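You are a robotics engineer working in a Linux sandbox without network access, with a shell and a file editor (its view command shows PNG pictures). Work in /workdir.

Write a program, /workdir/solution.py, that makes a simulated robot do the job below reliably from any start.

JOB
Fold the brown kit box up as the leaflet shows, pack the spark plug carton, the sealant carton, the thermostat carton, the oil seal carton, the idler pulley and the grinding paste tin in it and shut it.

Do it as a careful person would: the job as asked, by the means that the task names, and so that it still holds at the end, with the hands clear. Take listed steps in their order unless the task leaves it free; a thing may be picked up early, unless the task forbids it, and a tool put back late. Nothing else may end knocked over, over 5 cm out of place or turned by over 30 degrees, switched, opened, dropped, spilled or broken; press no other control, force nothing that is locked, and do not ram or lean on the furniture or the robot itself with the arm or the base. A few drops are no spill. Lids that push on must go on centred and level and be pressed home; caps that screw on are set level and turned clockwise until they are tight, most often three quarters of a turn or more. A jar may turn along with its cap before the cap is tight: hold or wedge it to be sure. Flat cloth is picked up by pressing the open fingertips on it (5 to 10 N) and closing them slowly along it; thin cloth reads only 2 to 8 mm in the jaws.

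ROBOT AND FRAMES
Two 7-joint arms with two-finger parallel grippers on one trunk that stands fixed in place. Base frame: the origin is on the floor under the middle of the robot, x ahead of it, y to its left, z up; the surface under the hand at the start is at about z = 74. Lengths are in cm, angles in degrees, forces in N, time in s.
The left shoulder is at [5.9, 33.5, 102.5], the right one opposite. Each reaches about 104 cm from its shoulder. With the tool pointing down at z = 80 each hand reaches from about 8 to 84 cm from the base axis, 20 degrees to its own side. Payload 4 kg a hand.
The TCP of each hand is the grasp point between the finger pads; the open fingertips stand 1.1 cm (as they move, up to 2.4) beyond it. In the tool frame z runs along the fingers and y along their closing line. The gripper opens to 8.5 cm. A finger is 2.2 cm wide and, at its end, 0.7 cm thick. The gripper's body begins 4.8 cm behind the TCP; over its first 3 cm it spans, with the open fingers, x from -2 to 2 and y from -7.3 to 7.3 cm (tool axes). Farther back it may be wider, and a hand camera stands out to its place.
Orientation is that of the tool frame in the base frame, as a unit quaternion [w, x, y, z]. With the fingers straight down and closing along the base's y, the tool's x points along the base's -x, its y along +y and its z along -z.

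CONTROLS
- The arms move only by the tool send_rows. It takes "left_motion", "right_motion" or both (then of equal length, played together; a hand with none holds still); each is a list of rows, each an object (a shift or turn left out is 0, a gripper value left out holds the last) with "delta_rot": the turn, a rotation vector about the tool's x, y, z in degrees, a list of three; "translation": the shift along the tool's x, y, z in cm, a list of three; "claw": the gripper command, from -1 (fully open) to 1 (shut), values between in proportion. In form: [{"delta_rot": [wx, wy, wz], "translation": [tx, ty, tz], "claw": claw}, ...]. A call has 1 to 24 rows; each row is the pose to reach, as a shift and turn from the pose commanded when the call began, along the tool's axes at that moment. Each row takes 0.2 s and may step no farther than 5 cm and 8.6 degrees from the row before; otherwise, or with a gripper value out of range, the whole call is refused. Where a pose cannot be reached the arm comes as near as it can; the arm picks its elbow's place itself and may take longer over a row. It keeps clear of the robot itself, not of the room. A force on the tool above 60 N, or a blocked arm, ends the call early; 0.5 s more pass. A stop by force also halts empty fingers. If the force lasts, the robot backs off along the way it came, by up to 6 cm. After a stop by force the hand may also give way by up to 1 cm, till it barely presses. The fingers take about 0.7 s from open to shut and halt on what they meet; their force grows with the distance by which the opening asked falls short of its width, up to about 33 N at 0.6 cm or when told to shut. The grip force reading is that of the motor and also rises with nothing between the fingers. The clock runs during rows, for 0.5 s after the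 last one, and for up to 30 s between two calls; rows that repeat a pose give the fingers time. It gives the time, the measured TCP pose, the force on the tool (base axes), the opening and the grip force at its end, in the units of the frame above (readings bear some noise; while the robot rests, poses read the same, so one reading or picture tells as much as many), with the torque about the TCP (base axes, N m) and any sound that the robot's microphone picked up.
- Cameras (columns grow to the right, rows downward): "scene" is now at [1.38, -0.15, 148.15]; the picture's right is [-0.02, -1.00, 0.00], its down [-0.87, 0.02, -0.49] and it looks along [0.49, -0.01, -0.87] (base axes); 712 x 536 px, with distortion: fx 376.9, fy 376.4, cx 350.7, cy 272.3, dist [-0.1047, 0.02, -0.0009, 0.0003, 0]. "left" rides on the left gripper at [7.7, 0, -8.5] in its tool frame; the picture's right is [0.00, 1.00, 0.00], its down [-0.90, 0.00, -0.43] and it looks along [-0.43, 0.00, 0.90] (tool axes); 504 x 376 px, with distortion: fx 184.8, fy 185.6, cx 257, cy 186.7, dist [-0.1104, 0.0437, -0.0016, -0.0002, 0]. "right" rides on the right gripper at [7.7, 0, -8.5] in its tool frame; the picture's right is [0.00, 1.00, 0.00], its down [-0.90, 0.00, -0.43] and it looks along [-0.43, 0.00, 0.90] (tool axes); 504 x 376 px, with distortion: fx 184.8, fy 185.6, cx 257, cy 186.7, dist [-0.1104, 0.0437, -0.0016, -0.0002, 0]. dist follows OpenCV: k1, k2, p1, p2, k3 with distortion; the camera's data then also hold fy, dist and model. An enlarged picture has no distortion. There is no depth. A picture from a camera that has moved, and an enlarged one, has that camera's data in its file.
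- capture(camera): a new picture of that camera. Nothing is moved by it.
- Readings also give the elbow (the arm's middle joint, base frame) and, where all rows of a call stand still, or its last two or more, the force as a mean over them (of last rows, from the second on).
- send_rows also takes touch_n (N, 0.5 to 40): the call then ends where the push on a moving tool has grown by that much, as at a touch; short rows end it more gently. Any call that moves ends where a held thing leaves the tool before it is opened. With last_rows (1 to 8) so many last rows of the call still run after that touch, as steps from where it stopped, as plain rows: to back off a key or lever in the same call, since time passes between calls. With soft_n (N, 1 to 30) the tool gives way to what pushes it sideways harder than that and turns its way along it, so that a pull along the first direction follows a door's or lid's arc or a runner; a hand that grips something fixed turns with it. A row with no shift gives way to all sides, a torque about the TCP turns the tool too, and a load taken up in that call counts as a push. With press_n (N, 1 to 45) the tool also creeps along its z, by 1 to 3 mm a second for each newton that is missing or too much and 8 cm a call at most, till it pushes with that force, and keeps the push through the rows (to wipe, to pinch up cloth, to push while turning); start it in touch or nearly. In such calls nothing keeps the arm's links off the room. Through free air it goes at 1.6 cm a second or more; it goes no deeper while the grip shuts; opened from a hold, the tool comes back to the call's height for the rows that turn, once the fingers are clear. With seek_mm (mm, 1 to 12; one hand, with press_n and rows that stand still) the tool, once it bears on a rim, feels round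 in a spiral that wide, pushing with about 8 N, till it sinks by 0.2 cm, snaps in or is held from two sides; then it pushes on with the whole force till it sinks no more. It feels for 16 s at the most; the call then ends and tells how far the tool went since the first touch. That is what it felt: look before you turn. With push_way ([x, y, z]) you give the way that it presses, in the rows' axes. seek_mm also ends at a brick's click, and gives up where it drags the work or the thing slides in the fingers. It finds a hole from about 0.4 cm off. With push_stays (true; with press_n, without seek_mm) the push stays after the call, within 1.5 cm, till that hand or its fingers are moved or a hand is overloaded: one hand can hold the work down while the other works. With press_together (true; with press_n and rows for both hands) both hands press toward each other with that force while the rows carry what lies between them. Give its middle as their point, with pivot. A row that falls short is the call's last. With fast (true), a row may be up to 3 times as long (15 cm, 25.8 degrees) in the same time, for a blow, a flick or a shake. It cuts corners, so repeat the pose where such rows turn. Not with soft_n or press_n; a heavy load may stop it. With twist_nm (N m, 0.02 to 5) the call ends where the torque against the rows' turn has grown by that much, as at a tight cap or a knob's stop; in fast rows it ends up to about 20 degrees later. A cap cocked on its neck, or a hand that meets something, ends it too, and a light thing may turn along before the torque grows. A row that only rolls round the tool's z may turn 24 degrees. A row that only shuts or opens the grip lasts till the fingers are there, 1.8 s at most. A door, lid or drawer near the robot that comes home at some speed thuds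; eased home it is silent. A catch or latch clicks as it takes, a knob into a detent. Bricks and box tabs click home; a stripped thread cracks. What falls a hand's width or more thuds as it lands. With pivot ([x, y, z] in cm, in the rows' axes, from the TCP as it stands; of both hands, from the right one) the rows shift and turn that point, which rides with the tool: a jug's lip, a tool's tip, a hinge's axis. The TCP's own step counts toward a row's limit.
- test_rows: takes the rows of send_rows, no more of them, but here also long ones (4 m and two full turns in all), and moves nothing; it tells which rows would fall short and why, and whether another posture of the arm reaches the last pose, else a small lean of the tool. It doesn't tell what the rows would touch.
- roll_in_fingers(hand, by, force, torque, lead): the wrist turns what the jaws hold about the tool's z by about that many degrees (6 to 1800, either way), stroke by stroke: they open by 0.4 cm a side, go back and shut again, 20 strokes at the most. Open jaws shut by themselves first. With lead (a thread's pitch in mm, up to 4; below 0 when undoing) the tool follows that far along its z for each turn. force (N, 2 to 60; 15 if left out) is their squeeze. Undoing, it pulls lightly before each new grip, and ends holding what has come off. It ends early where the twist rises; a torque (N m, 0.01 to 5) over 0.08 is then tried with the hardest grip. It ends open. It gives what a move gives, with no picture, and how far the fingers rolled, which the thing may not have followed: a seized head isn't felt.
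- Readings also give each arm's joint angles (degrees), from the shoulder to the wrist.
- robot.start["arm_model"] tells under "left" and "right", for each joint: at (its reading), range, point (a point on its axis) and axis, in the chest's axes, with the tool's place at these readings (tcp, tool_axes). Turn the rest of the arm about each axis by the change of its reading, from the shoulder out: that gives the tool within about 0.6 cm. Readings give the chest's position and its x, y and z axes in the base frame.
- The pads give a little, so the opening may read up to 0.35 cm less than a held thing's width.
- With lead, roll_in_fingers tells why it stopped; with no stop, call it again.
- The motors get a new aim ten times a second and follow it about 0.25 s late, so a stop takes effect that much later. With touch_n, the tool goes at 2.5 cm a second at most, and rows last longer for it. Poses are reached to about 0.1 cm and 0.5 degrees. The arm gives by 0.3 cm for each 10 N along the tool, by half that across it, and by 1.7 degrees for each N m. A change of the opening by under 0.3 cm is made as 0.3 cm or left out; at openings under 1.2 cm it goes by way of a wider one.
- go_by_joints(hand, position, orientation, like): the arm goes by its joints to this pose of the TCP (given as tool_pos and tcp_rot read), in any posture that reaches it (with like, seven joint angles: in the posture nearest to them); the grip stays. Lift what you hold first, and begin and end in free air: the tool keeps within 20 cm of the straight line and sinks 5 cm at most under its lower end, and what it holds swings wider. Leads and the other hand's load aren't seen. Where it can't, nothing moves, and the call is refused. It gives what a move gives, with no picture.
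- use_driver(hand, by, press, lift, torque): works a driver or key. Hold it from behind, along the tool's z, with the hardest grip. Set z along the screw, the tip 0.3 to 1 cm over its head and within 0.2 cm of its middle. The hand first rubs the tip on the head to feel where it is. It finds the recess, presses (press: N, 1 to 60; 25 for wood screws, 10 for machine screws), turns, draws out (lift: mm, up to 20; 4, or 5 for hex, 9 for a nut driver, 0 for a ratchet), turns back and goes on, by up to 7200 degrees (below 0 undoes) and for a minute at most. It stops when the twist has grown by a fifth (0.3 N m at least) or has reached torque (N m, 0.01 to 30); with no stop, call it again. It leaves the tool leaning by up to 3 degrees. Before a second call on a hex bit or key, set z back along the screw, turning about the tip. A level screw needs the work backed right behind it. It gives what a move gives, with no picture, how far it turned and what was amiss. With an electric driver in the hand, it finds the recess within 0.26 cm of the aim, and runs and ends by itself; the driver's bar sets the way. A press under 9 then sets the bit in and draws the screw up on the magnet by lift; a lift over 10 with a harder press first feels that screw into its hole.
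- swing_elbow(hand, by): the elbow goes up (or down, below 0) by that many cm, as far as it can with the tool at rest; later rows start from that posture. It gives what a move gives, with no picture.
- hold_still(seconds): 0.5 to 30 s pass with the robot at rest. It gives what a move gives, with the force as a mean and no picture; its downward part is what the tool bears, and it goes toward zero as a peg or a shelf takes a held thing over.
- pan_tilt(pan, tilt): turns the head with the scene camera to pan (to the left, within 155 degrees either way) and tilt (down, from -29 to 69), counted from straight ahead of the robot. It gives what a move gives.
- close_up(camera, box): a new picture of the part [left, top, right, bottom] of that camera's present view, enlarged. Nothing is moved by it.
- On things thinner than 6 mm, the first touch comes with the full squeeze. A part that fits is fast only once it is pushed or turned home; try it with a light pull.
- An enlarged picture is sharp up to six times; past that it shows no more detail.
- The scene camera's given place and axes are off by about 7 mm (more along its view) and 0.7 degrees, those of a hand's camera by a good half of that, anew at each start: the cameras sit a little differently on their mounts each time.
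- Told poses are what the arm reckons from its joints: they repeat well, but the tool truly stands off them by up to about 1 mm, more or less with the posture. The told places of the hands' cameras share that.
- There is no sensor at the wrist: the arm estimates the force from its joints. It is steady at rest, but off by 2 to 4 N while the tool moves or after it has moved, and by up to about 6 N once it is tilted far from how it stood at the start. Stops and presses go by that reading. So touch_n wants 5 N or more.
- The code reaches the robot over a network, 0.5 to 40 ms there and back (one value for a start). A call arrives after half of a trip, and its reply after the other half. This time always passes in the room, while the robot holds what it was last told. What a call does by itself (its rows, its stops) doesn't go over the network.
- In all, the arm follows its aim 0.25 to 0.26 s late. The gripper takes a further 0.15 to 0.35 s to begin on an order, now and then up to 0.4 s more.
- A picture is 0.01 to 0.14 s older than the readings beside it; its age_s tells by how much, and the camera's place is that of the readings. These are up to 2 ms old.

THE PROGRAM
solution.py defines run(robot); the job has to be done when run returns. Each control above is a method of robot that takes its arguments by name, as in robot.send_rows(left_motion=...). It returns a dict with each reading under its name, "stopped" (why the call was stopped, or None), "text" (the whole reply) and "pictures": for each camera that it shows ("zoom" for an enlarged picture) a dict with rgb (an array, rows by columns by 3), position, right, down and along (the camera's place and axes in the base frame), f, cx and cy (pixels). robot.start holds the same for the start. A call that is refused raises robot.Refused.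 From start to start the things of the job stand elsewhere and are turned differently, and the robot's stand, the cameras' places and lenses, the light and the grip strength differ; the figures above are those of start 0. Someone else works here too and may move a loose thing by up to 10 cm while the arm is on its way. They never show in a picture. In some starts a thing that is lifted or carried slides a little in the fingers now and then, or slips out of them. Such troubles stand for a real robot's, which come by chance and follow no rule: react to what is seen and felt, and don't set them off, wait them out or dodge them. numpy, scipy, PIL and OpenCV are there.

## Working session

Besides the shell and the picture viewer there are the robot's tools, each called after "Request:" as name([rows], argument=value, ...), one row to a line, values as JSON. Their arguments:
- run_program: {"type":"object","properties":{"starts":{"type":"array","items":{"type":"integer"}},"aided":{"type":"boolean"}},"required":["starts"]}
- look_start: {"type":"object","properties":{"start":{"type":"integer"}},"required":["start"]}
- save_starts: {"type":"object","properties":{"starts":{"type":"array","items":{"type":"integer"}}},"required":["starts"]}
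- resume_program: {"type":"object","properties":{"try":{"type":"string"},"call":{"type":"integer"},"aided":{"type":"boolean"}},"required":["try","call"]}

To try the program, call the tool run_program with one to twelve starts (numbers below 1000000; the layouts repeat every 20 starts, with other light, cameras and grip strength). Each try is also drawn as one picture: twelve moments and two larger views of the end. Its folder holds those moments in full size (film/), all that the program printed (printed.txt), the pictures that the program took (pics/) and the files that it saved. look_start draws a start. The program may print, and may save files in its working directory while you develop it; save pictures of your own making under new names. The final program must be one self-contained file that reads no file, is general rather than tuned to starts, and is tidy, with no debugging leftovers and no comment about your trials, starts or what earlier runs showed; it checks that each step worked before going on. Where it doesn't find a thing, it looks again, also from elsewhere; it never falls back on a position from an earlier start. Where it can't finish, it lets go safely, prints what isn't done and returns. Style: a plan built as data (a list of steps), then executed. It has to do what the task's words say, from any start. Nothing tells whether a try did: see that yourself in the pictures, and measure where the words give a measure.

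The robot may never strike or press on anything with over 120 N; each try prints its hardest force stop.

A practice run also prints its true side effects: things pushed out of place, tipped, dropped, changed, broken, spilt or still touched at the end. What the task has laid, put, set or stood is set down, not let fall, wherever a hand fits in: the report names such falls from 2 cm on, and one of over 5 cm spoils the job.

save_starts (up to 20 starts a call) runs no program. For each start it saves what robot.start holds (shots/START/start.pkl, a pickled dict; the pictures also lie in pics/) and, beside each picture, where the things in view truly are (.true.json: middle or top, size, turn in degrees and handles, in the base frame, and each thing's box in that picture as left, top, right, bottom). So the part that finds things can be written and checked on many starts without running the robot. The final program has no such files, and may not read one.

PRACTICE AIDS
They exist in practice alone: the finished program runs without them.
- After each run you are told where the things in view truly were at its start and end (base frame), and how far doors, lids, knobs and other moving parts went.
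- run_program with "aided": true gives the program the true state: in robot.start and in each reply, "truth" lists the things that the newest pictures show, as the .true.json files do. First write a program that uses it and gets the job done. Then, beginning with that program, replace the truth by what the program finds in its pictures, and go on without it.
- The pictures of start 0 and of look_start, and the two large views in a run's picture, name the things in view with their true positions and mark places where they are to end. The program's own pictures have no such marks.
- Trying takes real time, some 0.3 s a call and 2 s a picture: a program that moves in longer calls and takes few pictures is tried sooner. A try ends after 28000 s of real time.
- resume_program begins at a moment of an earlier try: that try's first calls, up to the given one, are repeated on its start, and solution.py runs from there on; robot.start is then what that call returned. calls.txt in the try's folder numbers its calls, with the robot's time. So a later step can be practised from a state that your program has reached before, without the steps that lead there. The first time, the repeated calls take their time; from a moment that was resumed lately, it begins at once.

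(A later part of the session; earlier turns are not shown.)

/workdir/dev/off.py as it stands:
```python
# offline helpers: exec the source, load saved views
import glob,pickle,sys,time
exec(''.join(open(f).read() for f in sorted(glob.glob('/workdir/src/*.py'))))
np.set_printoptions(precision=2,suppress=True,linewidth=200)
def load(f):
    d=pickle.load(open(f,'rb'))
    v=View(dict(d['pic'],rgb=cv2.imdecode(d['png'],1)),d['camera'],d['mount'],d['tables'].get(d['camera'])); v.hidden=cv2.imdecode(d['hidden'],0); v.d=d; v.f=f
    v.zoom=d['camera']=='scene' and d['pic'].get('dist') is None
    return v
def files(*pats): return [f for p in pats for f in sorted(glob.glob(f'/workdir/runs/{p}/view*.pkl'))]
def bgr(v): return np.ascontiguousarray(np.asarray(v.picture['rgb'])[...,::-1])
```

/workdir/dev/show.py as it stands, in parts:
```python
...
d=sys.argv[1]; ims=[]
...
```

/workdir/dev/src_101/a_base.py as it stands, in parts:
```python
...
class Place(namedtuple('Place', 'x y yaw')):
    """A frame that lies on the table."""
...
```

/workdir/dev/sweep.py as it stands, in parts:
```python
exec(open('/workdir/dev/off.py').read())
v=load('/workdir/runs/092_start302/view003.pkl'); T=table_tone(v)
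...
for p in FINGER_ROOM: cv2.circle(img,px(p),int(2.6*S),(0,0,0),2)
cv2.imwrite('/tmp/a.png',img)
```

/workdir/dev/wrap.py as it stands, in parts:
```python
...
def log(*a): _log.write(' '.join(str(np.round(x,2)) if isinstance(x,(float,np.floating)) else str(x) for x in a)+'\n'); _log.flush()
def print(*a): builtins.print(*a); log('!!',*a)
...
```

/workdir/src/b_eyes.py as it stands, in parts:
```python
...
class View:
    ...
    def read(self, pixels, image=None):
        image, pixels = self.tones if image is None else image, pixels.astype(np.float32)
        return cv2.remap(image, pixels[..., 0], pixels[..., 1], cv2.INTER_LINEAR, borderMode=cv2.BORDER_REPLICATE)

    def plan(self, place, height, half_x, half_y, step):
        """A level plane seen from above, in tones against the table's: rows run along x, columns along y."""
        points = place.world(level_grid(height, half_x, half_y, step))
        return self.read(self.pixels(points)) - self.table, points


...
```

```bash
cd /workdir; for s in 322 324 327; do echo == $s; grep -A34 "^#23" runs/103_start$s/log.txt | cut -c1-130; done
```

```text
== 322
#23 pack the idler pulley call 332 t=648
    part 102 idler p True score 0.89 at [ 58.7 -38.1] err [-0.1 -0.   0. ] z1.2 tilt 0
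    look 103 agree 0.65 moved [ 0.09 -0.17 -1.58] err [-0.01 -0.04  0.58]
      held 337 [-0.  -0.1  0.4] yaw -29 tilt 0 w7.84 [ 0. -1.  1.]
      held 338 [-0.  -0.1 -0.3] yaw -29 tilt 0 w5.19 [-0. -1.  1.]
    INJECT idler pulley [  3.05 -10.92   9.  ]
      held 339 [ 8.4 -1.   7.9] yaw 27 tilt 180 w0.00 [ 1. -1. -0.]
!! pack the idler pulley: the held thing left the tool (injected)
    part 104 idler p False score 0.25 at [ 45.9 -19.6] err [-1.1  8.4  0. ] z1.2 tilt 180
    patch 104 idler p [4.6 5. ] at [ 6.2 -4. ] err [ 3.1 13.3] z1.2 tilt 180
    part 105 idler p False score 0.10 at [ 6.2 -4. ] err [ 3.1 13.3  0. ] z1.2 tilt 180
    patch 105 idler p [4.8 5. ] at [ 6.4 -3.6] err [ 3.3 13.7] z1.2 tilt 180
    grip [180.    0.    0.    0.    4.8   3.2]
      held 352 [13.2  4.9  5. ] yaw 21 tilt 180 w8.50 [1. 0. 0.]
      held 353 [13.2  4.9  3.6] yaw 21 tilt 180 w0.00 [1. 1. 0.]
!! pack the idler pulley: the idler pulley is not in the fingers
    part 107 idler p False score 0.40 at [ 6.5 -3.6] err [ 3.4 13.7  0. ] z1.2 tilt 180
    patch 107 idler p [3.6 4.8] at [ 6.4 -3.2] err [ 3.2 14. ] z1.2 tilt 180
    part 108 idler p False score 0.10 at [ 6.4 -3.2] err [ 3.2 14.   0. ] z1.2 tilt 180
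    patch 108 idler p [4.8 5. ] at [ 6.5 -3.6] err [ 3.3 13.7] z1.2 tilt 180
    grip [180.    0.    0.    0.    4.8   3.2]
      held 366 [13.3  4.6  4.9] yaw 22 tilt 180 w8.48 [-0.  0.  0.]
      held 367 [13.3  4.7  3.5] yaw 22 tilt 180 w0.00 [-0.  0.  0.]
!! pack the idler pulley: the idler pulley is not in the fingers
    part 110 idler p False score 0.41 at [ 6.5 -3.6] err [ 3.3 13.7  0. ] z1.2 tilt 180
    patch 110 idler p [3.4 4.8] at [ 6.4 -3.2] err [ 3.2 14.1] z1.2 tilt 180
    part 111 idler p False score 0.10 at [ 6.4 -3.2] err [ 3.2 14.1  0. ] z1.2 tilt 180
    patch 111 idler p [4.8 5.1] at [ 6.5 -3.6] err [ 3.3 13.7] z1.2 tilt 180
    grip [180.    0.    0.    0.    4.8   3.2]
      held 380 [13.3  4.8  4.8] yaw 22 tilt 180 w8.50 [1. 1. 2.]
      held 381 [13.3  4.7  3.4] yaw 22 tilt 180 w0.00 [1. 1. 2.]
!! pack the idler pulley: the idler pulley is not in the fingers
    part 113 idler p False score 0.41 at [ 6.4 -3.6] err [ 3.3 13.7  0. ] z1.2 tilt 180
    patch 113 idler p [4.8 5. ] at [ 6.4 -4. ] err [ 3.3 13.3] z1.2 tilt 180
    part 114 idler p False score 0.10 at [ 6.4 -4. ] err [ 3.3 13.3  0. ] z1.2 tilt 180
== 324
#23 pack the idler pulley call 342 t=724
    part 97 idler p True score 0.87 at [ 57.9 -42.9] err [-0.2 -0.1  0. ] z1.2 tilt 0
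    look 98 agree 0.73 moved [-0.02  0.   -0.03] err [-0.15 -0.1  -0.33]
      held 347 [-0.1 -0.1  0.3] yaw -15 tilt 0 w7.80 [-1.  0. -0.]
      held 348 [-0.1 -0.  -0.4] yaw -15 tilt 0 w5.20 [-1.  1. -1.]
    INJECT idler pulley [  0.58 -11.62   9.  ]
      held 349 [ 7.4 -0.7  7.8] yaw 20 tilt 180 w0.00 [-2.  1. -1.]
!! pack the idler pulley: the held thing left the tool (injected)
    part 99 idler p False score 0.13 at [ 52. -19.] err [-0.5  7.4  0. ] z1.2 tilt 180
    patch 99 idler p [2.8 4.8] at [ 6.1 -5.1] err [ 5.5 11.4] z1.2 tilt 180
    part 100 idler p False score 0.14 at [ 6.1 -5.1] err [ 5.5 11.4  0. ] z1.2 tilt 180
    patch 100 idler p None at [ 6.1 -5.1] err [ 5.5 11.4] z1.2 tilt 180
    look 101 agree 0.69 moved [0.01 0.01 0.07] err [-0.14 -0.08 -0.22]
    part 102 idler p False score 0.13 at [ 6.1 -5.1] err [ 5.5 11.4  0. ] z1.2 tilt 180
    part 102 idler p False score 0.20 at [ 6.1 -5.1] err [ 5.5 11.4  0. ] z1.2 tilt 180
    part 102 idler p False score 0.08 at [ 6.1 -5.1] err [ 5.5 11.4  0. ] z1.2 tilt 180
    part 103 idler p False score 0.20 at [ 6.1 -5.1] err [ 5.5 11.4  0. ] z1.2 tilt 180
    part 104 idler p False score 0.32 at [ 6.1 -5.1] err [ 5.5 11.4  0. ] z1.2 tilt 180
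    part 105 idler p False score 0.25 at [ 6.1 -5.1] err [ 5.5 11.4  0. ] z1.2 tilt 180
    part 106 idler p False score 0.11 at [ 6.1 -5.1] err [ 5.5 11.4  0. ] z1.2 tilt 180
    part 107 idler p False score 0.11 at [ 6.1 -5.1] err [ 5.5 11.4  0. ] z1.2 tilt 180
    part 108 idler p False score 0.18 at [ 6.1 -5.1] err [ 5.5 11.4  0. ] z1.2 tilt 180
!! pack the idler pulley: the idler pulley is not to be seen
    look 109 agree 0.69 moved [0.01 0.01 0.01] err [-0.13 -0.07 -0.23]
    part 110 idler p False score 0.13 at [ 6.1 -5.1] err [ 5.5 11.4  0. ] z1.2 tilt 180
    part 110 idler p False score 0.19 at [ 6.1 -5.1] err [ 5.5 11.4  0. ] z1.2 tilt 180
    part 110 idler p False score 0.09 at [ 6.1 -5.1] err [ 5.5 11.4  0. ] z1.2 tilt 180
    part 111 idler p False score 0.20 at [ 6.1 -5.1] err [ 5.5 11.4  0. ] z1.2 tilt 180
    part 112 idler p False score 0.33 at [ 6.1 -5.1] err [ 5.5 11.4  0. ] z1.2 tilt 180
    part 113 idler p False score 0.23 at [ 6.1 -5.1] err [ 5.5 11.4  0. ] z1.2 tilt 180
    part 114 idler p False score 0.12 at [ 6.1 -5.1] err [ 5.5 11.4  0. ] z1.2 tilt 180
    part 115 idler p False score 0.12 at [ 6.1 -5.1] err [ 5.5 11.4  0. ] z1.2 tilt 180
    part 116 idler p False score 0.19 at [ 6.1 -5.1] err [ 5.5 11.4  0. ] z1.2 tilt 180
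!! pack the idler pulley: the idler pulley is not to be seen
    look 117 agree 0.69 moved [ 0.   -0.01 -0.  ] err [-0.13 -0.08 -0.23]
== 327
#23 pack the idler pulley call 306 t=637
    part 86 idler p True score 0.89 at [ 71.6 -32.2] err [-0.  -0.2  0. ] z1.2 tilt 0
    look 87 agree 0.73 moved [ 0.02 -0.01 -0.21] err [-0.08 -0.23 -0.06]
      held 311 [-0.2  0.   0.3] yaw -24 tilt 0 w7.84 [1. 0. 0.]
      held 312 [-0.2 -0.1 -0.4] yaw -24 tilt 0 w5.15 [-1. -0.  1.]
    INJECT idler pulley [  2.93 -10.96   9.  ]
      held 313 [ 5.1 -1.   7.7] yaw 27 tilt 180 w0.00 [ 1. -0.  0.]
!! pack the idler pulley: the held thing left the tool (injected)
    part 88 idler p False score 0.15 at [ 56.3 -11.9] err [-1.4  5.1  0. ] z1.2 tilt 180
    patch 88 idler p [2.7 5. ] at [ 6.1 -4.9] err [2.6 9.1] z1.2 tilt 180
    part 89 idler p False score 0.14 at [ 6.1 -4.9] err [2.6 9.1 0. ] z1.2 tilt 180
    patch 89 idler p [2.2 4.8] at [  2.4 -12.4] err [-0.   1.2] z1.2 tilt 180
    grip [ 0.   0.   0.   0.   2.4 -1.8]
      held 326 [ 0.  -1.2  0.9] yaw 31 tilt 180 w3.44 [ 1. -0.  1.]
      held 327 [ 0.1 -2.   1.1] yaw 30 tilt 180 w0.00 [1. 1. 5.]
!! pack the idler pulley: the idler pulley is not in the fingers
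    part 91 idler p False score 0.16 at [ 57.8 -15.6] err [0.1 2.  0. ] z1.2 tilt 180
    patch 91 idler p [3.8 4.6] at [  1.8 -14.5] err [-0.4 -0.3] z1.2 tilt 180
    part 92 idler p False score 0.25 at [ 57.3 -17.9] err [-0.4 -0.3  0. ] z1.2 tilt 180
    patch 92 idler p [3.7 4.8] at [  1.6 -14.8] err [-0.5 -0.6] z1.2 tilt 180
    grip [180.    0.    0.    0.    1.    2.1]
      held 340 [-0.  -0.8  0.3] yaw -15 tilt 180 w7.33 [-0.  0.  2.]
      held 341 [ 0.  -0.  -0.1] yaw -14 tilt 180 w5.20 [ 1. -1.  4.]
      held 342 [ 0.1  0.  -0.2] yaw -14 tilt 180 w5.20 [0. 1. 0.]
      held 343 [ 0.  -0.1 -0.2] yaw -14 tilt 180 w5.20 [-3. -0. 10.]
      held 344 [ 0.1 -0.   4.6] yaw -14 tilt 180 w6.75 [ 1. -0.  0.]
    part 94 idler p False score 0.28 at [ 61. -28.] err [ 0.  -0.1  0. ] z1.2 tilt 180
    patch 94 idler p [4.6 4.8] at [  3.9 -25.2] err [-0.1 -0.3] z1.2 tilt 180
    part 95 idler p False score 0.26 at [ 60.9 -28.2] err [-0.1 -0.3  0. ] z1.2 tilt 180
    patch 95 idler p [4.3 4.8] at [  3.6 -25.2] err [-0.4 -0.3] z1.2 tilt 180
    grip [180.    0.    0.    0.    1.    2.7]
      held 353 [-0.1 -0.5  0.5] yaw 5 tilt 180 w7.92 [1. 0. 2.]
      held 354 [-0.1 -0.  -0.2] yaw 5 tilt 180 w5.15 [1. 0. 1.]
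      held 355 [-0.1 -0.1 -0.1] yaw 5 tilt 180 w5.15 [-1.  0. -1.]
      held 356 [-0.  -0.1 -0.2] yaw 5 tilt 180 w5.15 [-1.  1.  7.]
```

```bash
cd /workdir; cat dev/show.py; python3 - <<'EOF'
exec(open('/workdir/dev/off.py').read())
tiles=[]
for r,k in (('103_start327',86),('103_start327',88),('103_start327',92),('103_start327',95),('103_start324',99),('103_start324',102),('103_start322',104),('103_start327',100)):
    v=load(f'/workdir/runs/{r}/view{k:03}.pkl'); t=v.d['truth'].get('idler pulley')
    if not t: print(r,k,'no'); continue
    tones,_=v.plan(Place(*t['centre'][:2],0),2.4,8,8,0.05)
    img=np.clip(np.exp(tones)*120,0,255).astype(np.uint8)[::-1,::-1,::-1].copy()
    cv2.putText(img,f'{r[-3:]} {k} {v.camera}',(3,14),0,0.5,(0,255,255)); tiles.append(img)
    r_=np.hypot(*np.mgrid[-160:161,-160:161])*0.05
    print(r,k,[np.exp(tones[(r_>a)&(r_<b)].mean(0)).round(2).tolist() for a,b in ((0,.45),(.7,1.3),(1.55,1.95),(2.15,2.5))])
while len(tiles)%4: tiles.append(tiles[0]*0)
cv2.imwrite('/tmp/a.png',np.vstack([np.hstack(tiles[i:i+4]) for i in range(0,len(tiles),4)]))
EOF
```

```text
# show.py run_dir out.png k1 k2 ... : montage of saved views
import sys,pickle,cv2,numpy as np
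d=sys.argv[1]; ims=[]
for k in sys.argv[3:]:
    dd=d
    if ':' in k: dd,k=k.split(':'); dd='runs/'+dd
    v=pickle.load(open(f'{dd}/view{int(k):03}.pkl','rb'))
    im=cv2.imdecode(v['png'],1)[...,::-1].copy()
    s=min(660/im.shape[1],500/im.shape[0]); im=cv2.resize(im,None,fx=s,fy=s,interpolation=cv2.INTER_AREA)
    c=np.zeros((500,660,3),np.uint8); c[:im.shape[0],:im.shape[1]]=im[:500,:660]
    cv2.putText(c,f"{k} {v['camera']} {v['step']}",(5,15),0,0.5,(0,255,255),1); ims.append(c)
n=3 if len(ims)>4 else 2
while len(ims)%n: ims.append(np.zeros_like(ims[0]))
cv2.imwrite(sys.argv[2],np.vstack([np.hstack(ims[i:i+n]) for i in range(0,len(ims),n)]))
103_start327 86 [[0.3199999928474426, 0.3100000023841858, 0.33000001311302185], [0.9300000071525574, 0.9200000166893005, 0.9900000095367432], [0.6000000238418579, 0.36000001430511475, 0.3799999952316284], [0.9100000262260437, 0.8799999952316284, 0.9399999976158142]]
103_start327 88 [[0.41999998688697815, 0.4099999964237213, 0.4399999976158142], [1.0399999618530273, 1.059999942779541, 1.1399999856948853], [1.0800000429153442, 1.100000023841858, 1.190000057220459], [1.100000023841858, 1.1100000143051147, 1.1699999570846558]]
103_start327 92 [[0.46000000834465027, 0.4699999988079071, 0.5099999904632568], [1.3899999856948853, 1.4299999475479126, 1.5], [1.3600000143051147, 1.399999976158142, 1.4700000286102295], [1.2300000190734863, 1.25, 1.309999942779541]]
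103_start327 95 [[0.4399999976158142, 0.44999998807907104, 0.49000000953674316], [1.3700000047683716, 1.4299999475479126, 1.5], [1.3600000143051147, 1.399999976158142, 1.4800000190734863], [1.2200000286102295, 1.2599999904632568, 1.3200000524520874]]
103_start324 99 [[0.6000000238418579, 0.6100000143051147, 0.6399999856948853], [1.4800000190734863, 1.5800000429153442, 1.7000000476837158], [1.4600000381469727, 1.5499999523162842, 1.6699999570846558], [1.350000023841858, 1.4199999570846558, 1.5099999904632568]]
103_start324 102 [[0.8999999761581421, 0.8999999761581421, 0.8999999761581421], [0.9100000262260437, 0.9100000262260437, 0.8999999761581421], [0.9200000166893005, 0.9200000166893005, 0.9100000262260437], [0.9300000071525574, 0.9300000071525574, 0.9300000071525574]]
103_start322 104 [[0.3700000047683716, 0.3700000047683716, 0.3799999952316284], [1.6799999475479126, 1.75, 1.909999966621399], [1.5700000524520874, 1.6399999856948853, 1.7899999618530273], [1.590000033378601, 1.649999976158142, 1.809999942779541]]
103_start327 100 [[0.30000001192092896, 0.28999999165534973, 0.3100000023841858], [0.9900000095367432, 1.0, 1.0800000429153442], [0.8999999761581421, 0.9200000166893005, 0.9900000095367432], [0.9599999785423279, 0.9700000286102295, 1.0399999618530273]]
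```

View /tmp/a.png

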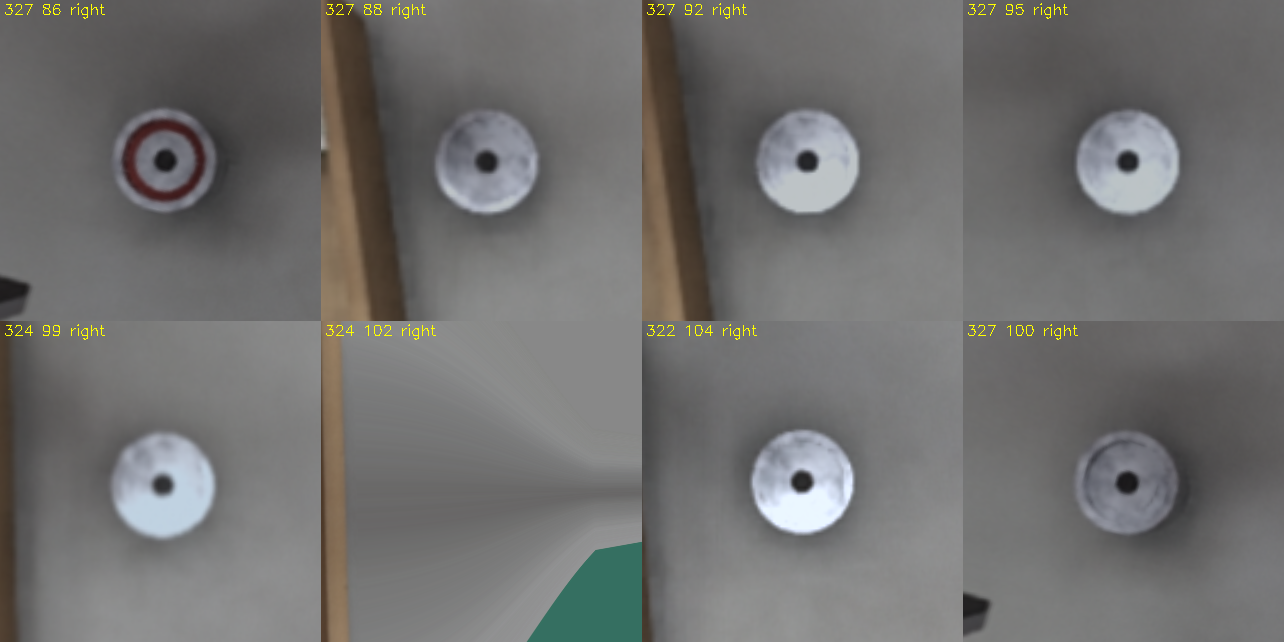

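```bash
cd /workdir; echo == 326; grep -A36 "^#19" runs/103_start326/log.txt | cut -c1-150; echo == 329; grep -A200 "^#19" runs/103_start329/log.txt | head -60 | cut -c1-150; grep -h "grindin.*tilt 180" runs/*/log.txt | head -5
```

```text
== 326
#19 pack the spark plug carton call 187 t=432
    part 55 spark p True score 0.82 at [79. 15.] err [0.1 0.1 0. ] z1.2 tilt 0
    look 56 agree 0.97 moved [0.   0.   0.03] err [ 0.03 -0.08 -0.35]
      held 192 [-0.1 -0.1  0.2] yaw 0 tilt 0 w7.25 [2. 1. 2.]
      held 193 [-0.2 -0.  -0.4] yaw 0 tilt 0 w4.60 [ 2. -0.  0.]
    INJECT spark plug carton [10.69 23.15 12.99]
      held 194 [ 3.7 -3.  11. ] yaw -24 tilt 0 w0.00 [0. 1. 1.]
!! pack the spark plug carton: the held thing left the tool (injected)
    part 57 spark p True score 0.69 at [61.8  7.2] err [ 0.1 -0.1  1. ] z1.5 tilt 0
    part 58 spark p True score 0.74 at [60.7  7.3] err [-1.  0.  0.] z1.5 tilt 0
    patch 58 spark p [3.6 8.9] at [ 5.4 20.4] err [-0.5 -0.1] z1.5 tilt 0
    grip [0.  0.  0.  0.  1.  0.2]
    207 471s bw=9 flap=63 nwing=91 nbe=87 fw=89 fwing=84 fbe=87 |l tip[ 5.7 20.5  2.6] F[1. 3. 4.] w4.83 stopped in row 4 (left hand): the force on th
      held 207 [-0.1  0.1  1.1] yaw 0 tilt 0 w4.83 [1. 3. 4.]
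      held 208 [-0.1  2.   1.2] yaw -1 tilt 0 w0.00 [-2.  1. 11.]
!! pack the spark plug carton: the spark plug carton is not in the fingers
    210 476s bw=9 flap=63 nwing=91 nbe=87 fw=89 fwing=84 fbe=87 |l tip[ 5.7 20.5  8.5] F[0. 2. 3.] w0.00 stopped in row 6 (left hand): the held thing 
    part 60 spark p True score 0.70 at [62.5  7.3] err [-1.  -0.1 -1. ] z1.5 tilt 0
    part 61 spark p True score 0.74 at [62.4  7.5] err [-1.1  0.1 -1. ] z1.5 tilt 0
    part 62 spark p True score 0.65 at [63.6  7.4] err [ 0.1 -0.   0. ] z1.5 tilt 0
    look 65 agree 0.44 moved [ 1.14 -0.36  4.34] err [ 0.77 -0.24  5.88]
      held 224 [ 2.1 -0.3  0.3] yaw -3 tilt 0 w7.25 [-0.  2.  3.]
      held 225 [ 2.2 -0.2  0. ] yaw 0 tilt 0 w4.87 [2. 4. 8.]
      held 226 [ 2.3 -0.2  0. ] yaw -1 tilt 6 w4.87 [-0.  2.  0.]
      held 227 [ 2.2 -0.1 -0. ] yaw -1 tilt 3 w4.87 [4. 2. 7.]
      held 228 [ 2.4 -0.4  5.5] yaw -1 tilt 0 w6.40 [1. 3. 3.]
!! pack the spark plug carton: the box is not to be seen as it should be
!! pack the spark plug carton: the box is not to be seen as it should be
!! pack the spark plug carton: the box is not to be seen as it should be
!! pack the spark plug carton: the box is not to be seen as it should be
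!! Not done: pack the spark plug carton
== 329
#19 pack the spark plug carton call 170 t=396
    part 50 spark p True score 0.80 at [40.  27.1] err [0.1 0.1 0. ] z1.2 tilt 0
    look 51 agree 0.96 moved [0.   0.01 0.03] err [ 0.08 -0.11 -0.42]
      held 175 [ 0.  -0.   0.1] yaw 0 tilt 0 w7.20 [-1. -1.  0.]
      held 176 [-0.   0.  -0.4] yaw 0 tilt 0 w4.60 [-2. -0. -0.]
    INJECT spark plug carton [-9.62 20.96 13.03]
    177 408s FW=90 wt=82 iw=97 flap=65 nwing=91 nfe=90 ffe=90 |l tip[-12.2  30.1  13.2] F[-1.  0.  1.] w3.49 heard: thud stopped in row 8 (left hand):
      held 177 [ 3.4  4.3 12. ] yaw 12 tilt 0 w3.49 [-1.  0.  1.]
!! pack the spark plug carton: the held thing left the tool (injected)
    part 52 spark p True score 0.83 at [40.7 24.4] err [ 0.2 -0.   0. ] z1.2 tilt 0
    part 53 spark p True score 0.81 at [40.5 24.4] err [0. 0. 1.] z1.2 tilt 0
    part 54 spark p True score 0.79 at [40.6 24.4] err [0.1 0.  0. ] z1.2 tilt 0
    look 55 agree 0.96 moved [ 0.    0.   -0.01] err [ 0.08 -0.11 -0.46]
      held 190 [ 0.1 -0.   0.2] yaw 0 tilt 0 w7.25 [-2.  1. -0.]
      held 191 [ 0.1  0.1 -0.4] yaw 0 tilt 0 w4.60 [-2.  1. -1.]
      held 192 [0.1 0.  0.6] yaw 0 tilt 1 w4.60 [-1.  1. -1.]
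    193 439s FW=90 wt=82 iw=97 bw=12 nw=89 nfe=90 nbe=87 fbe=87 |l tip[-4.1  1.   2.2] F[-2.  1. -1.] w4.60 stopped in row 5 (left hand): the force on
      held 193 [0.1 0.  0.7] yaw 0 tilt 0 w4.60 [-2.  1. -1.]
      held 194 [0.  0.  5.9] yaw 0 tilt 0 w6.15 [-1.  1. -1.]
    look 56 agree 0.95 moved [ 0.02 -0.    0.03] err [ 0.11 -0.11 -0.44]
    part 57 spark p True score 0.83 at [-4.2  1.2] err [-0.1  0.1 -0.4] z1.5 tilt 0
      held 200 [ 0.1 -0.1  0.7] yaw 0 tilt 0 w6.05 [-1.  1.  2.]
      held 201 [ 0.1 -0.1  0.4] yaw 0 tilt 0 w4.60 [-2. -1.  1.]
      held 202 [ 0.1 -0.   0.5] yaw 0 tilt 0 w4.60 [1. 0. 1.]
      held 203 [ 0.  -0.   5.7] yaw 0 tilt 0 w5.44 [ 1. -1.  1.]
    look 58 agree 0.95 moved [-0.   -0.   -0.01] err [ 0.1  -0.11 -0.45]
    part 59 spark p True score 0.74 at [-6.2  3.1] err [-0.1  0.2 -0.3] z1.5 tilt 0
#20 pack the sealant carton call 207 t=462
    part 60 sealant True score 0.85 at [71.4 20.9] err [ 0.1 -0.1  0. ] z1.1 tilt 0
    look 61 agree 0.97 moved [-0.02  0.   -0.01] err [ 0.08 -0.11 -0.42]
      held 212 [-1.7 -0.1 -0. ] yaw 0 tilt 0 w5.44 [-2.  1.  0.]
      held 213 [-1.7  0.  -0.4] yaw 0 tilt 0 w2.79 [-1.  2. -0.]
    INJECT sealant carton [11.27 21.78 13.03]
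      held 214 [ 0.7  3.7 11.9] yaw -37 tilt 0 w0.00 [-1.  1.  0.]
!! pack the sealant carton: the held thing left the tool (injected)
    part 62 sealant True score 0.72 at [67.1 11.5] err [ 0.1 -0.1  0. ] z1.1 tilt 0
    part 63 sealant False score 0.64 at [67.1 11.5] err [ 0.1 -0.1  0. ] z1.1 tilt 0
    patch 63 sealant [ 2.  11.2] at [12.2 22.4] err [-0.3  0.1] z1.1 tilt 0
    grip [0.  0.  0.  0.  1.6 2.8]
      held 227 [-0.1  0.4  0.9] yaw 1 tilt 0 w5.61 [-1.  0.  0.]
      held 228 [0.1 0.1 0.5] yaw 0 tilt 0 w3.09 [-1. -1.  0.]
      held 229 [0.  0.1 0.6] yaw 0 tilt 0 w3.09 [0. 2. 1.]
    230 515s bw=4 lid=-2 flap=65 nwing=91 nbe=87 fw=89 fwing=89 fbe=87 |l tip[18.7 32.5  1.7] F[-2.  1.  0.] w3.09 stopped in row 8 (left hand): the f
      held 230 [0.1 0.1 0.6] yaw 0 tilt 0 w3.09 [-2.  1.  0.]
      held 231 [0.2 0.1 5.7] yaw 0 tilt 0 w4.56 [-3.  0. -0.]
    part 65 sealant True score 0.74 at [73.2 21.9] err [ 0.1 -0.1  0. ] z1.1 tilt 0
    part 66 sealant True score 0.76 at [73.3 21.9] err [ 0.2 -0.1  0. ] z1.1 tilt 0
    part 67 sealant True score 0.74 at [73.2 21.9] err [ 0.2 -0.1  0. ] z1.1 tilt 0
    look 70 agree 0.65 moved [ 6.75 10.28 -0.81] err [ 0.03 -0.13 -0.16]
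      held 242 [-1.6 -0.1  0. ] yaw 0 tilt 0 w5.44 [-1.  0. -1.]
      held 243 [-1.7  0.1 -0.3] yaw 0 tilt 0 w3.09 [-2. -0. -0.]
      held 244 [-1.7  0.2 -0.3] yaw -1 tilt 1 w3.09 [-2. -1. -2.]
      held 245 [-1.7  0.1 -0.3] yaw 0 tilt 1 w3.09 [-2. -0. -0.]
      held 246 [-1.6  0.2  5.2] yaw 0 tilt 0 w4.56 [-2.  0.  0.]
!! pack the sealant carton: the box is not to be seen as it should be
!! pack the sealant carton: the box is not to be seen as it should be
!! pack the sealant carton: the box is not to be seen as it should be
!! pack the sealant carton: the box is not to be seen as it should be
!! pack the sealant carton: the box is not to be seen as it should be
!! Not done: pack the sealant carton
   LIES grinding paste tin [26.11 40.98  1.2 ] yaw -49.0 tilt 180 FW=90 wt=83 iw=96 bw=31 flap=68 nwing=92 fwing=92
```

```bash
cd /workdir; echo == 325; grep -v "^      held" runs/103_start325/log.txt | grep -A200 "^#19" | grep -v "part \|look " | cut -c1-190; grep -A14 "^#14" runs/103_start325/log.txt | cut -c1-160; python3 - <<'EOF'
import glob,re,collections
W=collections.defaultdict(collections.Counter)
for d in glob.glob('/workdir/runs/09[1-6]*')+glob.glob('/workdir/runs/10[23]*'):
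    st=''; prev=None
    for l in open(d+'/log.txt'):
        if l[0]=='#': st=l.split(' call')[0][4:]
        m=re.search(r'held \d+.*tilt (\d+) w(\S+)',l)
        if m:
            w=float(m.group(2))
            if prev and w<prev-0.5 and w>1 and 'pack' in st: W[st][w]+=1
            prev=w
for k,v in W.items(): print(k,sorted(v.items()))
EOF
```

```text
== 325
#19 pack the spark plug carton call 175 t=411
    INJECT spark plug carton [ 5.66 21.17 13.03]
!! pack the spark plug carton: the held thing left the tool (injected)
    patch 56 spark p [3.6 8.9] at [ 5.5 20. ] err [0.6 0.1] z1.5 tilt 0
    grip [0.  0.  0.  0.  1.  0.2]
    195 449s bw=9 flap=65 nwing=92 nbe=88 fw=89 fwing=91 fbe=88 |l tip[ 5.6 20.   2.7] F[-0.  1.  3.] w4.91 stopped in row 4 (left hand): the force on the tool changed by as much as was aske
!! pack the spark plug carton: the spark plug carton is not in the fingers
    198 453s bw=9 flap=65 nwing=92 nbe=88 fw=89 fwing=91 fbe=88 |l tip[ 5.6 20.   8. ] F[ 0. -3.  2.] w0.00 stopped in row 5 (left hand): the held thing left the tool; the commanded pose is 
    212 475s bw=9 flap=65 nwing=92 nbe=88 fw=89 fwing=82 fbe=88 |l tip[ 7.3 19.2  3.9] F[-1. -2.  2.] w7.25 stopped in row 3 (left hand): the force on the tool changed by as much as was aske
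!! pack the spark plug carton: stopped in row 3 (left hand): the force on the tool changed by as much as was asked; the commanded pose now lies on the row's line, as far along as the tool go
    patch 65 spark p [3.6 8.9] at [ 7.4 19.5] err [0.6 0.2] z1.5 tilt 0
    grip [ 0.   0.   0.  -1.8  1.6  2.6]
    225 501s bw=9 flap=65 nwing=92 nbe=88 fw=89 fwing=66 fbe=88 |l tip[ 8.3 17.7  3.6] F[-1. -1.  3.] w7.25 stopped in row 4 (left hand): the force on the tool changed by as much as was aske
!! pack the spark plug carton: the spark plug carton is not in the fingers
#20 pack the sealant carton call 258 t=562
    INJECT sealant carton [ 4.17 20.85 13.03]
!! pack the sealant carton: the held thing left the tool (injected)
#21 pack the thermostat carton call 295 t=638
#22 pack the oil seal carton call 317 t=672
#23 pack the idler pulley call 339 t=705
    INJECT idler pulley [  1.98 -11.81   9.  ]
!! pack the idler pulley: the held thing left the tool (injected)
    patch 102 idler p [4.4 4.7] at [  1.5 -11.3] err [-0.1 -0.3] z1.2 tilt 0
    grip [90.   0.   0.   0.   1.6  0.7]
    362 746s FW=90 wt=81 iw=98 nw=89 nfe=90 nbe=88 fw=89 fbe=88 |r tip[  5.6 -24.6   1.6] F[-1.  0.  2.] w5.19 stopped in row 8 (right hand): the force on the tool changed by as much as was 
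#24 pack the grinding paste tin call 389 t=785
#25 see that all is packed call 403 t=811
#26 see that the lid can be got under call 407 t=820
    hinge 118 back wall true 4.2 seen 3.5 | FW=90 wt=81 iw=98 bw=4 flap=65 nwing=92 fwing=73
    hinge 121 back wall true 4.2 seen 20.0 | FW=90 wt=81 iw=98 flap=65 nwing=92 nfe=90 fwing=73
    joint margin (5, 'l6') force 15.79
#27 shut the lid call 418 t=843
    430 866s FW=90 wt=74 iw=105 lid=40 flap=66 nwing=92 nfe=90 fwing=73 |l tip[ 1.  -2.6 12.3] F[-1. -1.  3.] w0.00 stopped in row 2 (left hand): the force on the tool passed its limit at 68
!! shut the lid: stopped in row 2 (left hand): the force on the tool passed its limit at 68 N (the readings are from after the stop); the commanded pose is now the measured one
!! shut the lid: the box is not to be seen as it should be
!! shut the lid: the box is not to be seen as it should be
!! shut the lid: the box is not to be seen as it should be
!! shut the lid: the box is not to be seen as it should be
!! shut the lid: the box is not to be seen as it should be
    joint margin (11, 'r7') force 59.22
!! Not done: shut the lid
#14 roll the front wall over the ears call 103 t=238
    look 37 agree 1.00 moved [-0.02  0.   -0.02] err [-0.01 -0.09 -0.  ]
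    120 281s FW=90 wt=81 iw=98 nw=89 nfe=90 nbe=88 fw=89 ffe=90 |r tip[ 4.6 -7.8  1.6] F[ 1. -5.  2.] w1.60 heard: click, click 
    look 38 agree 1.00 moved [0.06 0.27 1.19] err [ 0.04 -0.12  0.07]
    hinge 38 front wall true 89.5 seen 89.0 | FW=90 wt=81 iw=98 nfe=90 ffe=90
#15 fold the back wall up call 125 t=288
    look 40 agree 1.00 moved [ 0.01 -0.03 -0.02] err [ 0.05 -0.15  0.05]
    look 41 agree 0.99 moved [ 0.13 -0.16  0.34] err [-0.02 -0.11  0.39]
    look 42 agree 0.98 moved [ 0.1   0.5  -0.33] err [-0.01 -0.11  0.06]
    hinge 42 back wall true 15.0 seen 14.0 | FW=90 wt=81 iw=98 flap=19 ffe=90
#16 fold the near wing call 142 t=329
    look 44 agree 0.98 moved [ 0.   -0.01 -0.05] err [-0.01 -0.13  0.01]
    look 45 agree 1.00 moved [ 0.49  0.15 -0.14] err [-0.02 -0.18 -0.13]
    hinge 45 back wall true 10.8 seen 11.0 | FW=90 wt=81 iw=98 flap=19 nwing=92 nfe=90 ffe=90
    hinge 45 near wing true 92.1 seen 92.0 | FW=90 wt=81 iw=98 flap=19 nwing=92 nfe=90 ffe=90
pack the spark plug carton [(2.79, 1), (3.25, 1), (3.49, 1), (4.59, 13), (4.6, 42), (4.61, 30), (4.64, 3), (4.73, 2), (4.76, 1), (4.87, 1), (4.89, 1)]
pack the sealant carton [(2.2, 9), (2.21, 3), (2.79, 18), (2.8, 21), (2.81, 48), (2.82, 2), (3.09, 2)]
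pack the thermostat carton [(5.38, 5), (5.39, 9), (5.4, 39), (5.41, 18), (5.43, 4), (5.44, 4), (5.45, 1)]
pack the oil seal carton [(3.12, 1), (4.67, 1), (4.68, 2), (4.71, 9), (4.72, 28), (4.73, 20), (4.74, 2), (4.75, 5), (4.76, 6), (4.77, 4)]
pack the idler pulley [(1.03, 1), (1.59, 1), (2.44, 1), (2.56, 1), (3.72, 1), (4.11, 1), (5.15, 18), (5.16, 17), (5.17, 6), (5.18, 4), (5.19, 8), (5.2, 12), (5.21, 23)]
pack the grinding paste tin [(2.53, 1), (4.4, 1), (4.43, 4), (4.44, 8), (4.45, 4), (4.47, 1), (4.48, 3), (4.49, 7), (4.5, 1), (4.51, 12), (4.52, 6), (4.53, 6), (4.54, 1)]
see that all is packed [(2.81, 5), (2.91, 1), (4.21, 1), (4.64, 1)]
```

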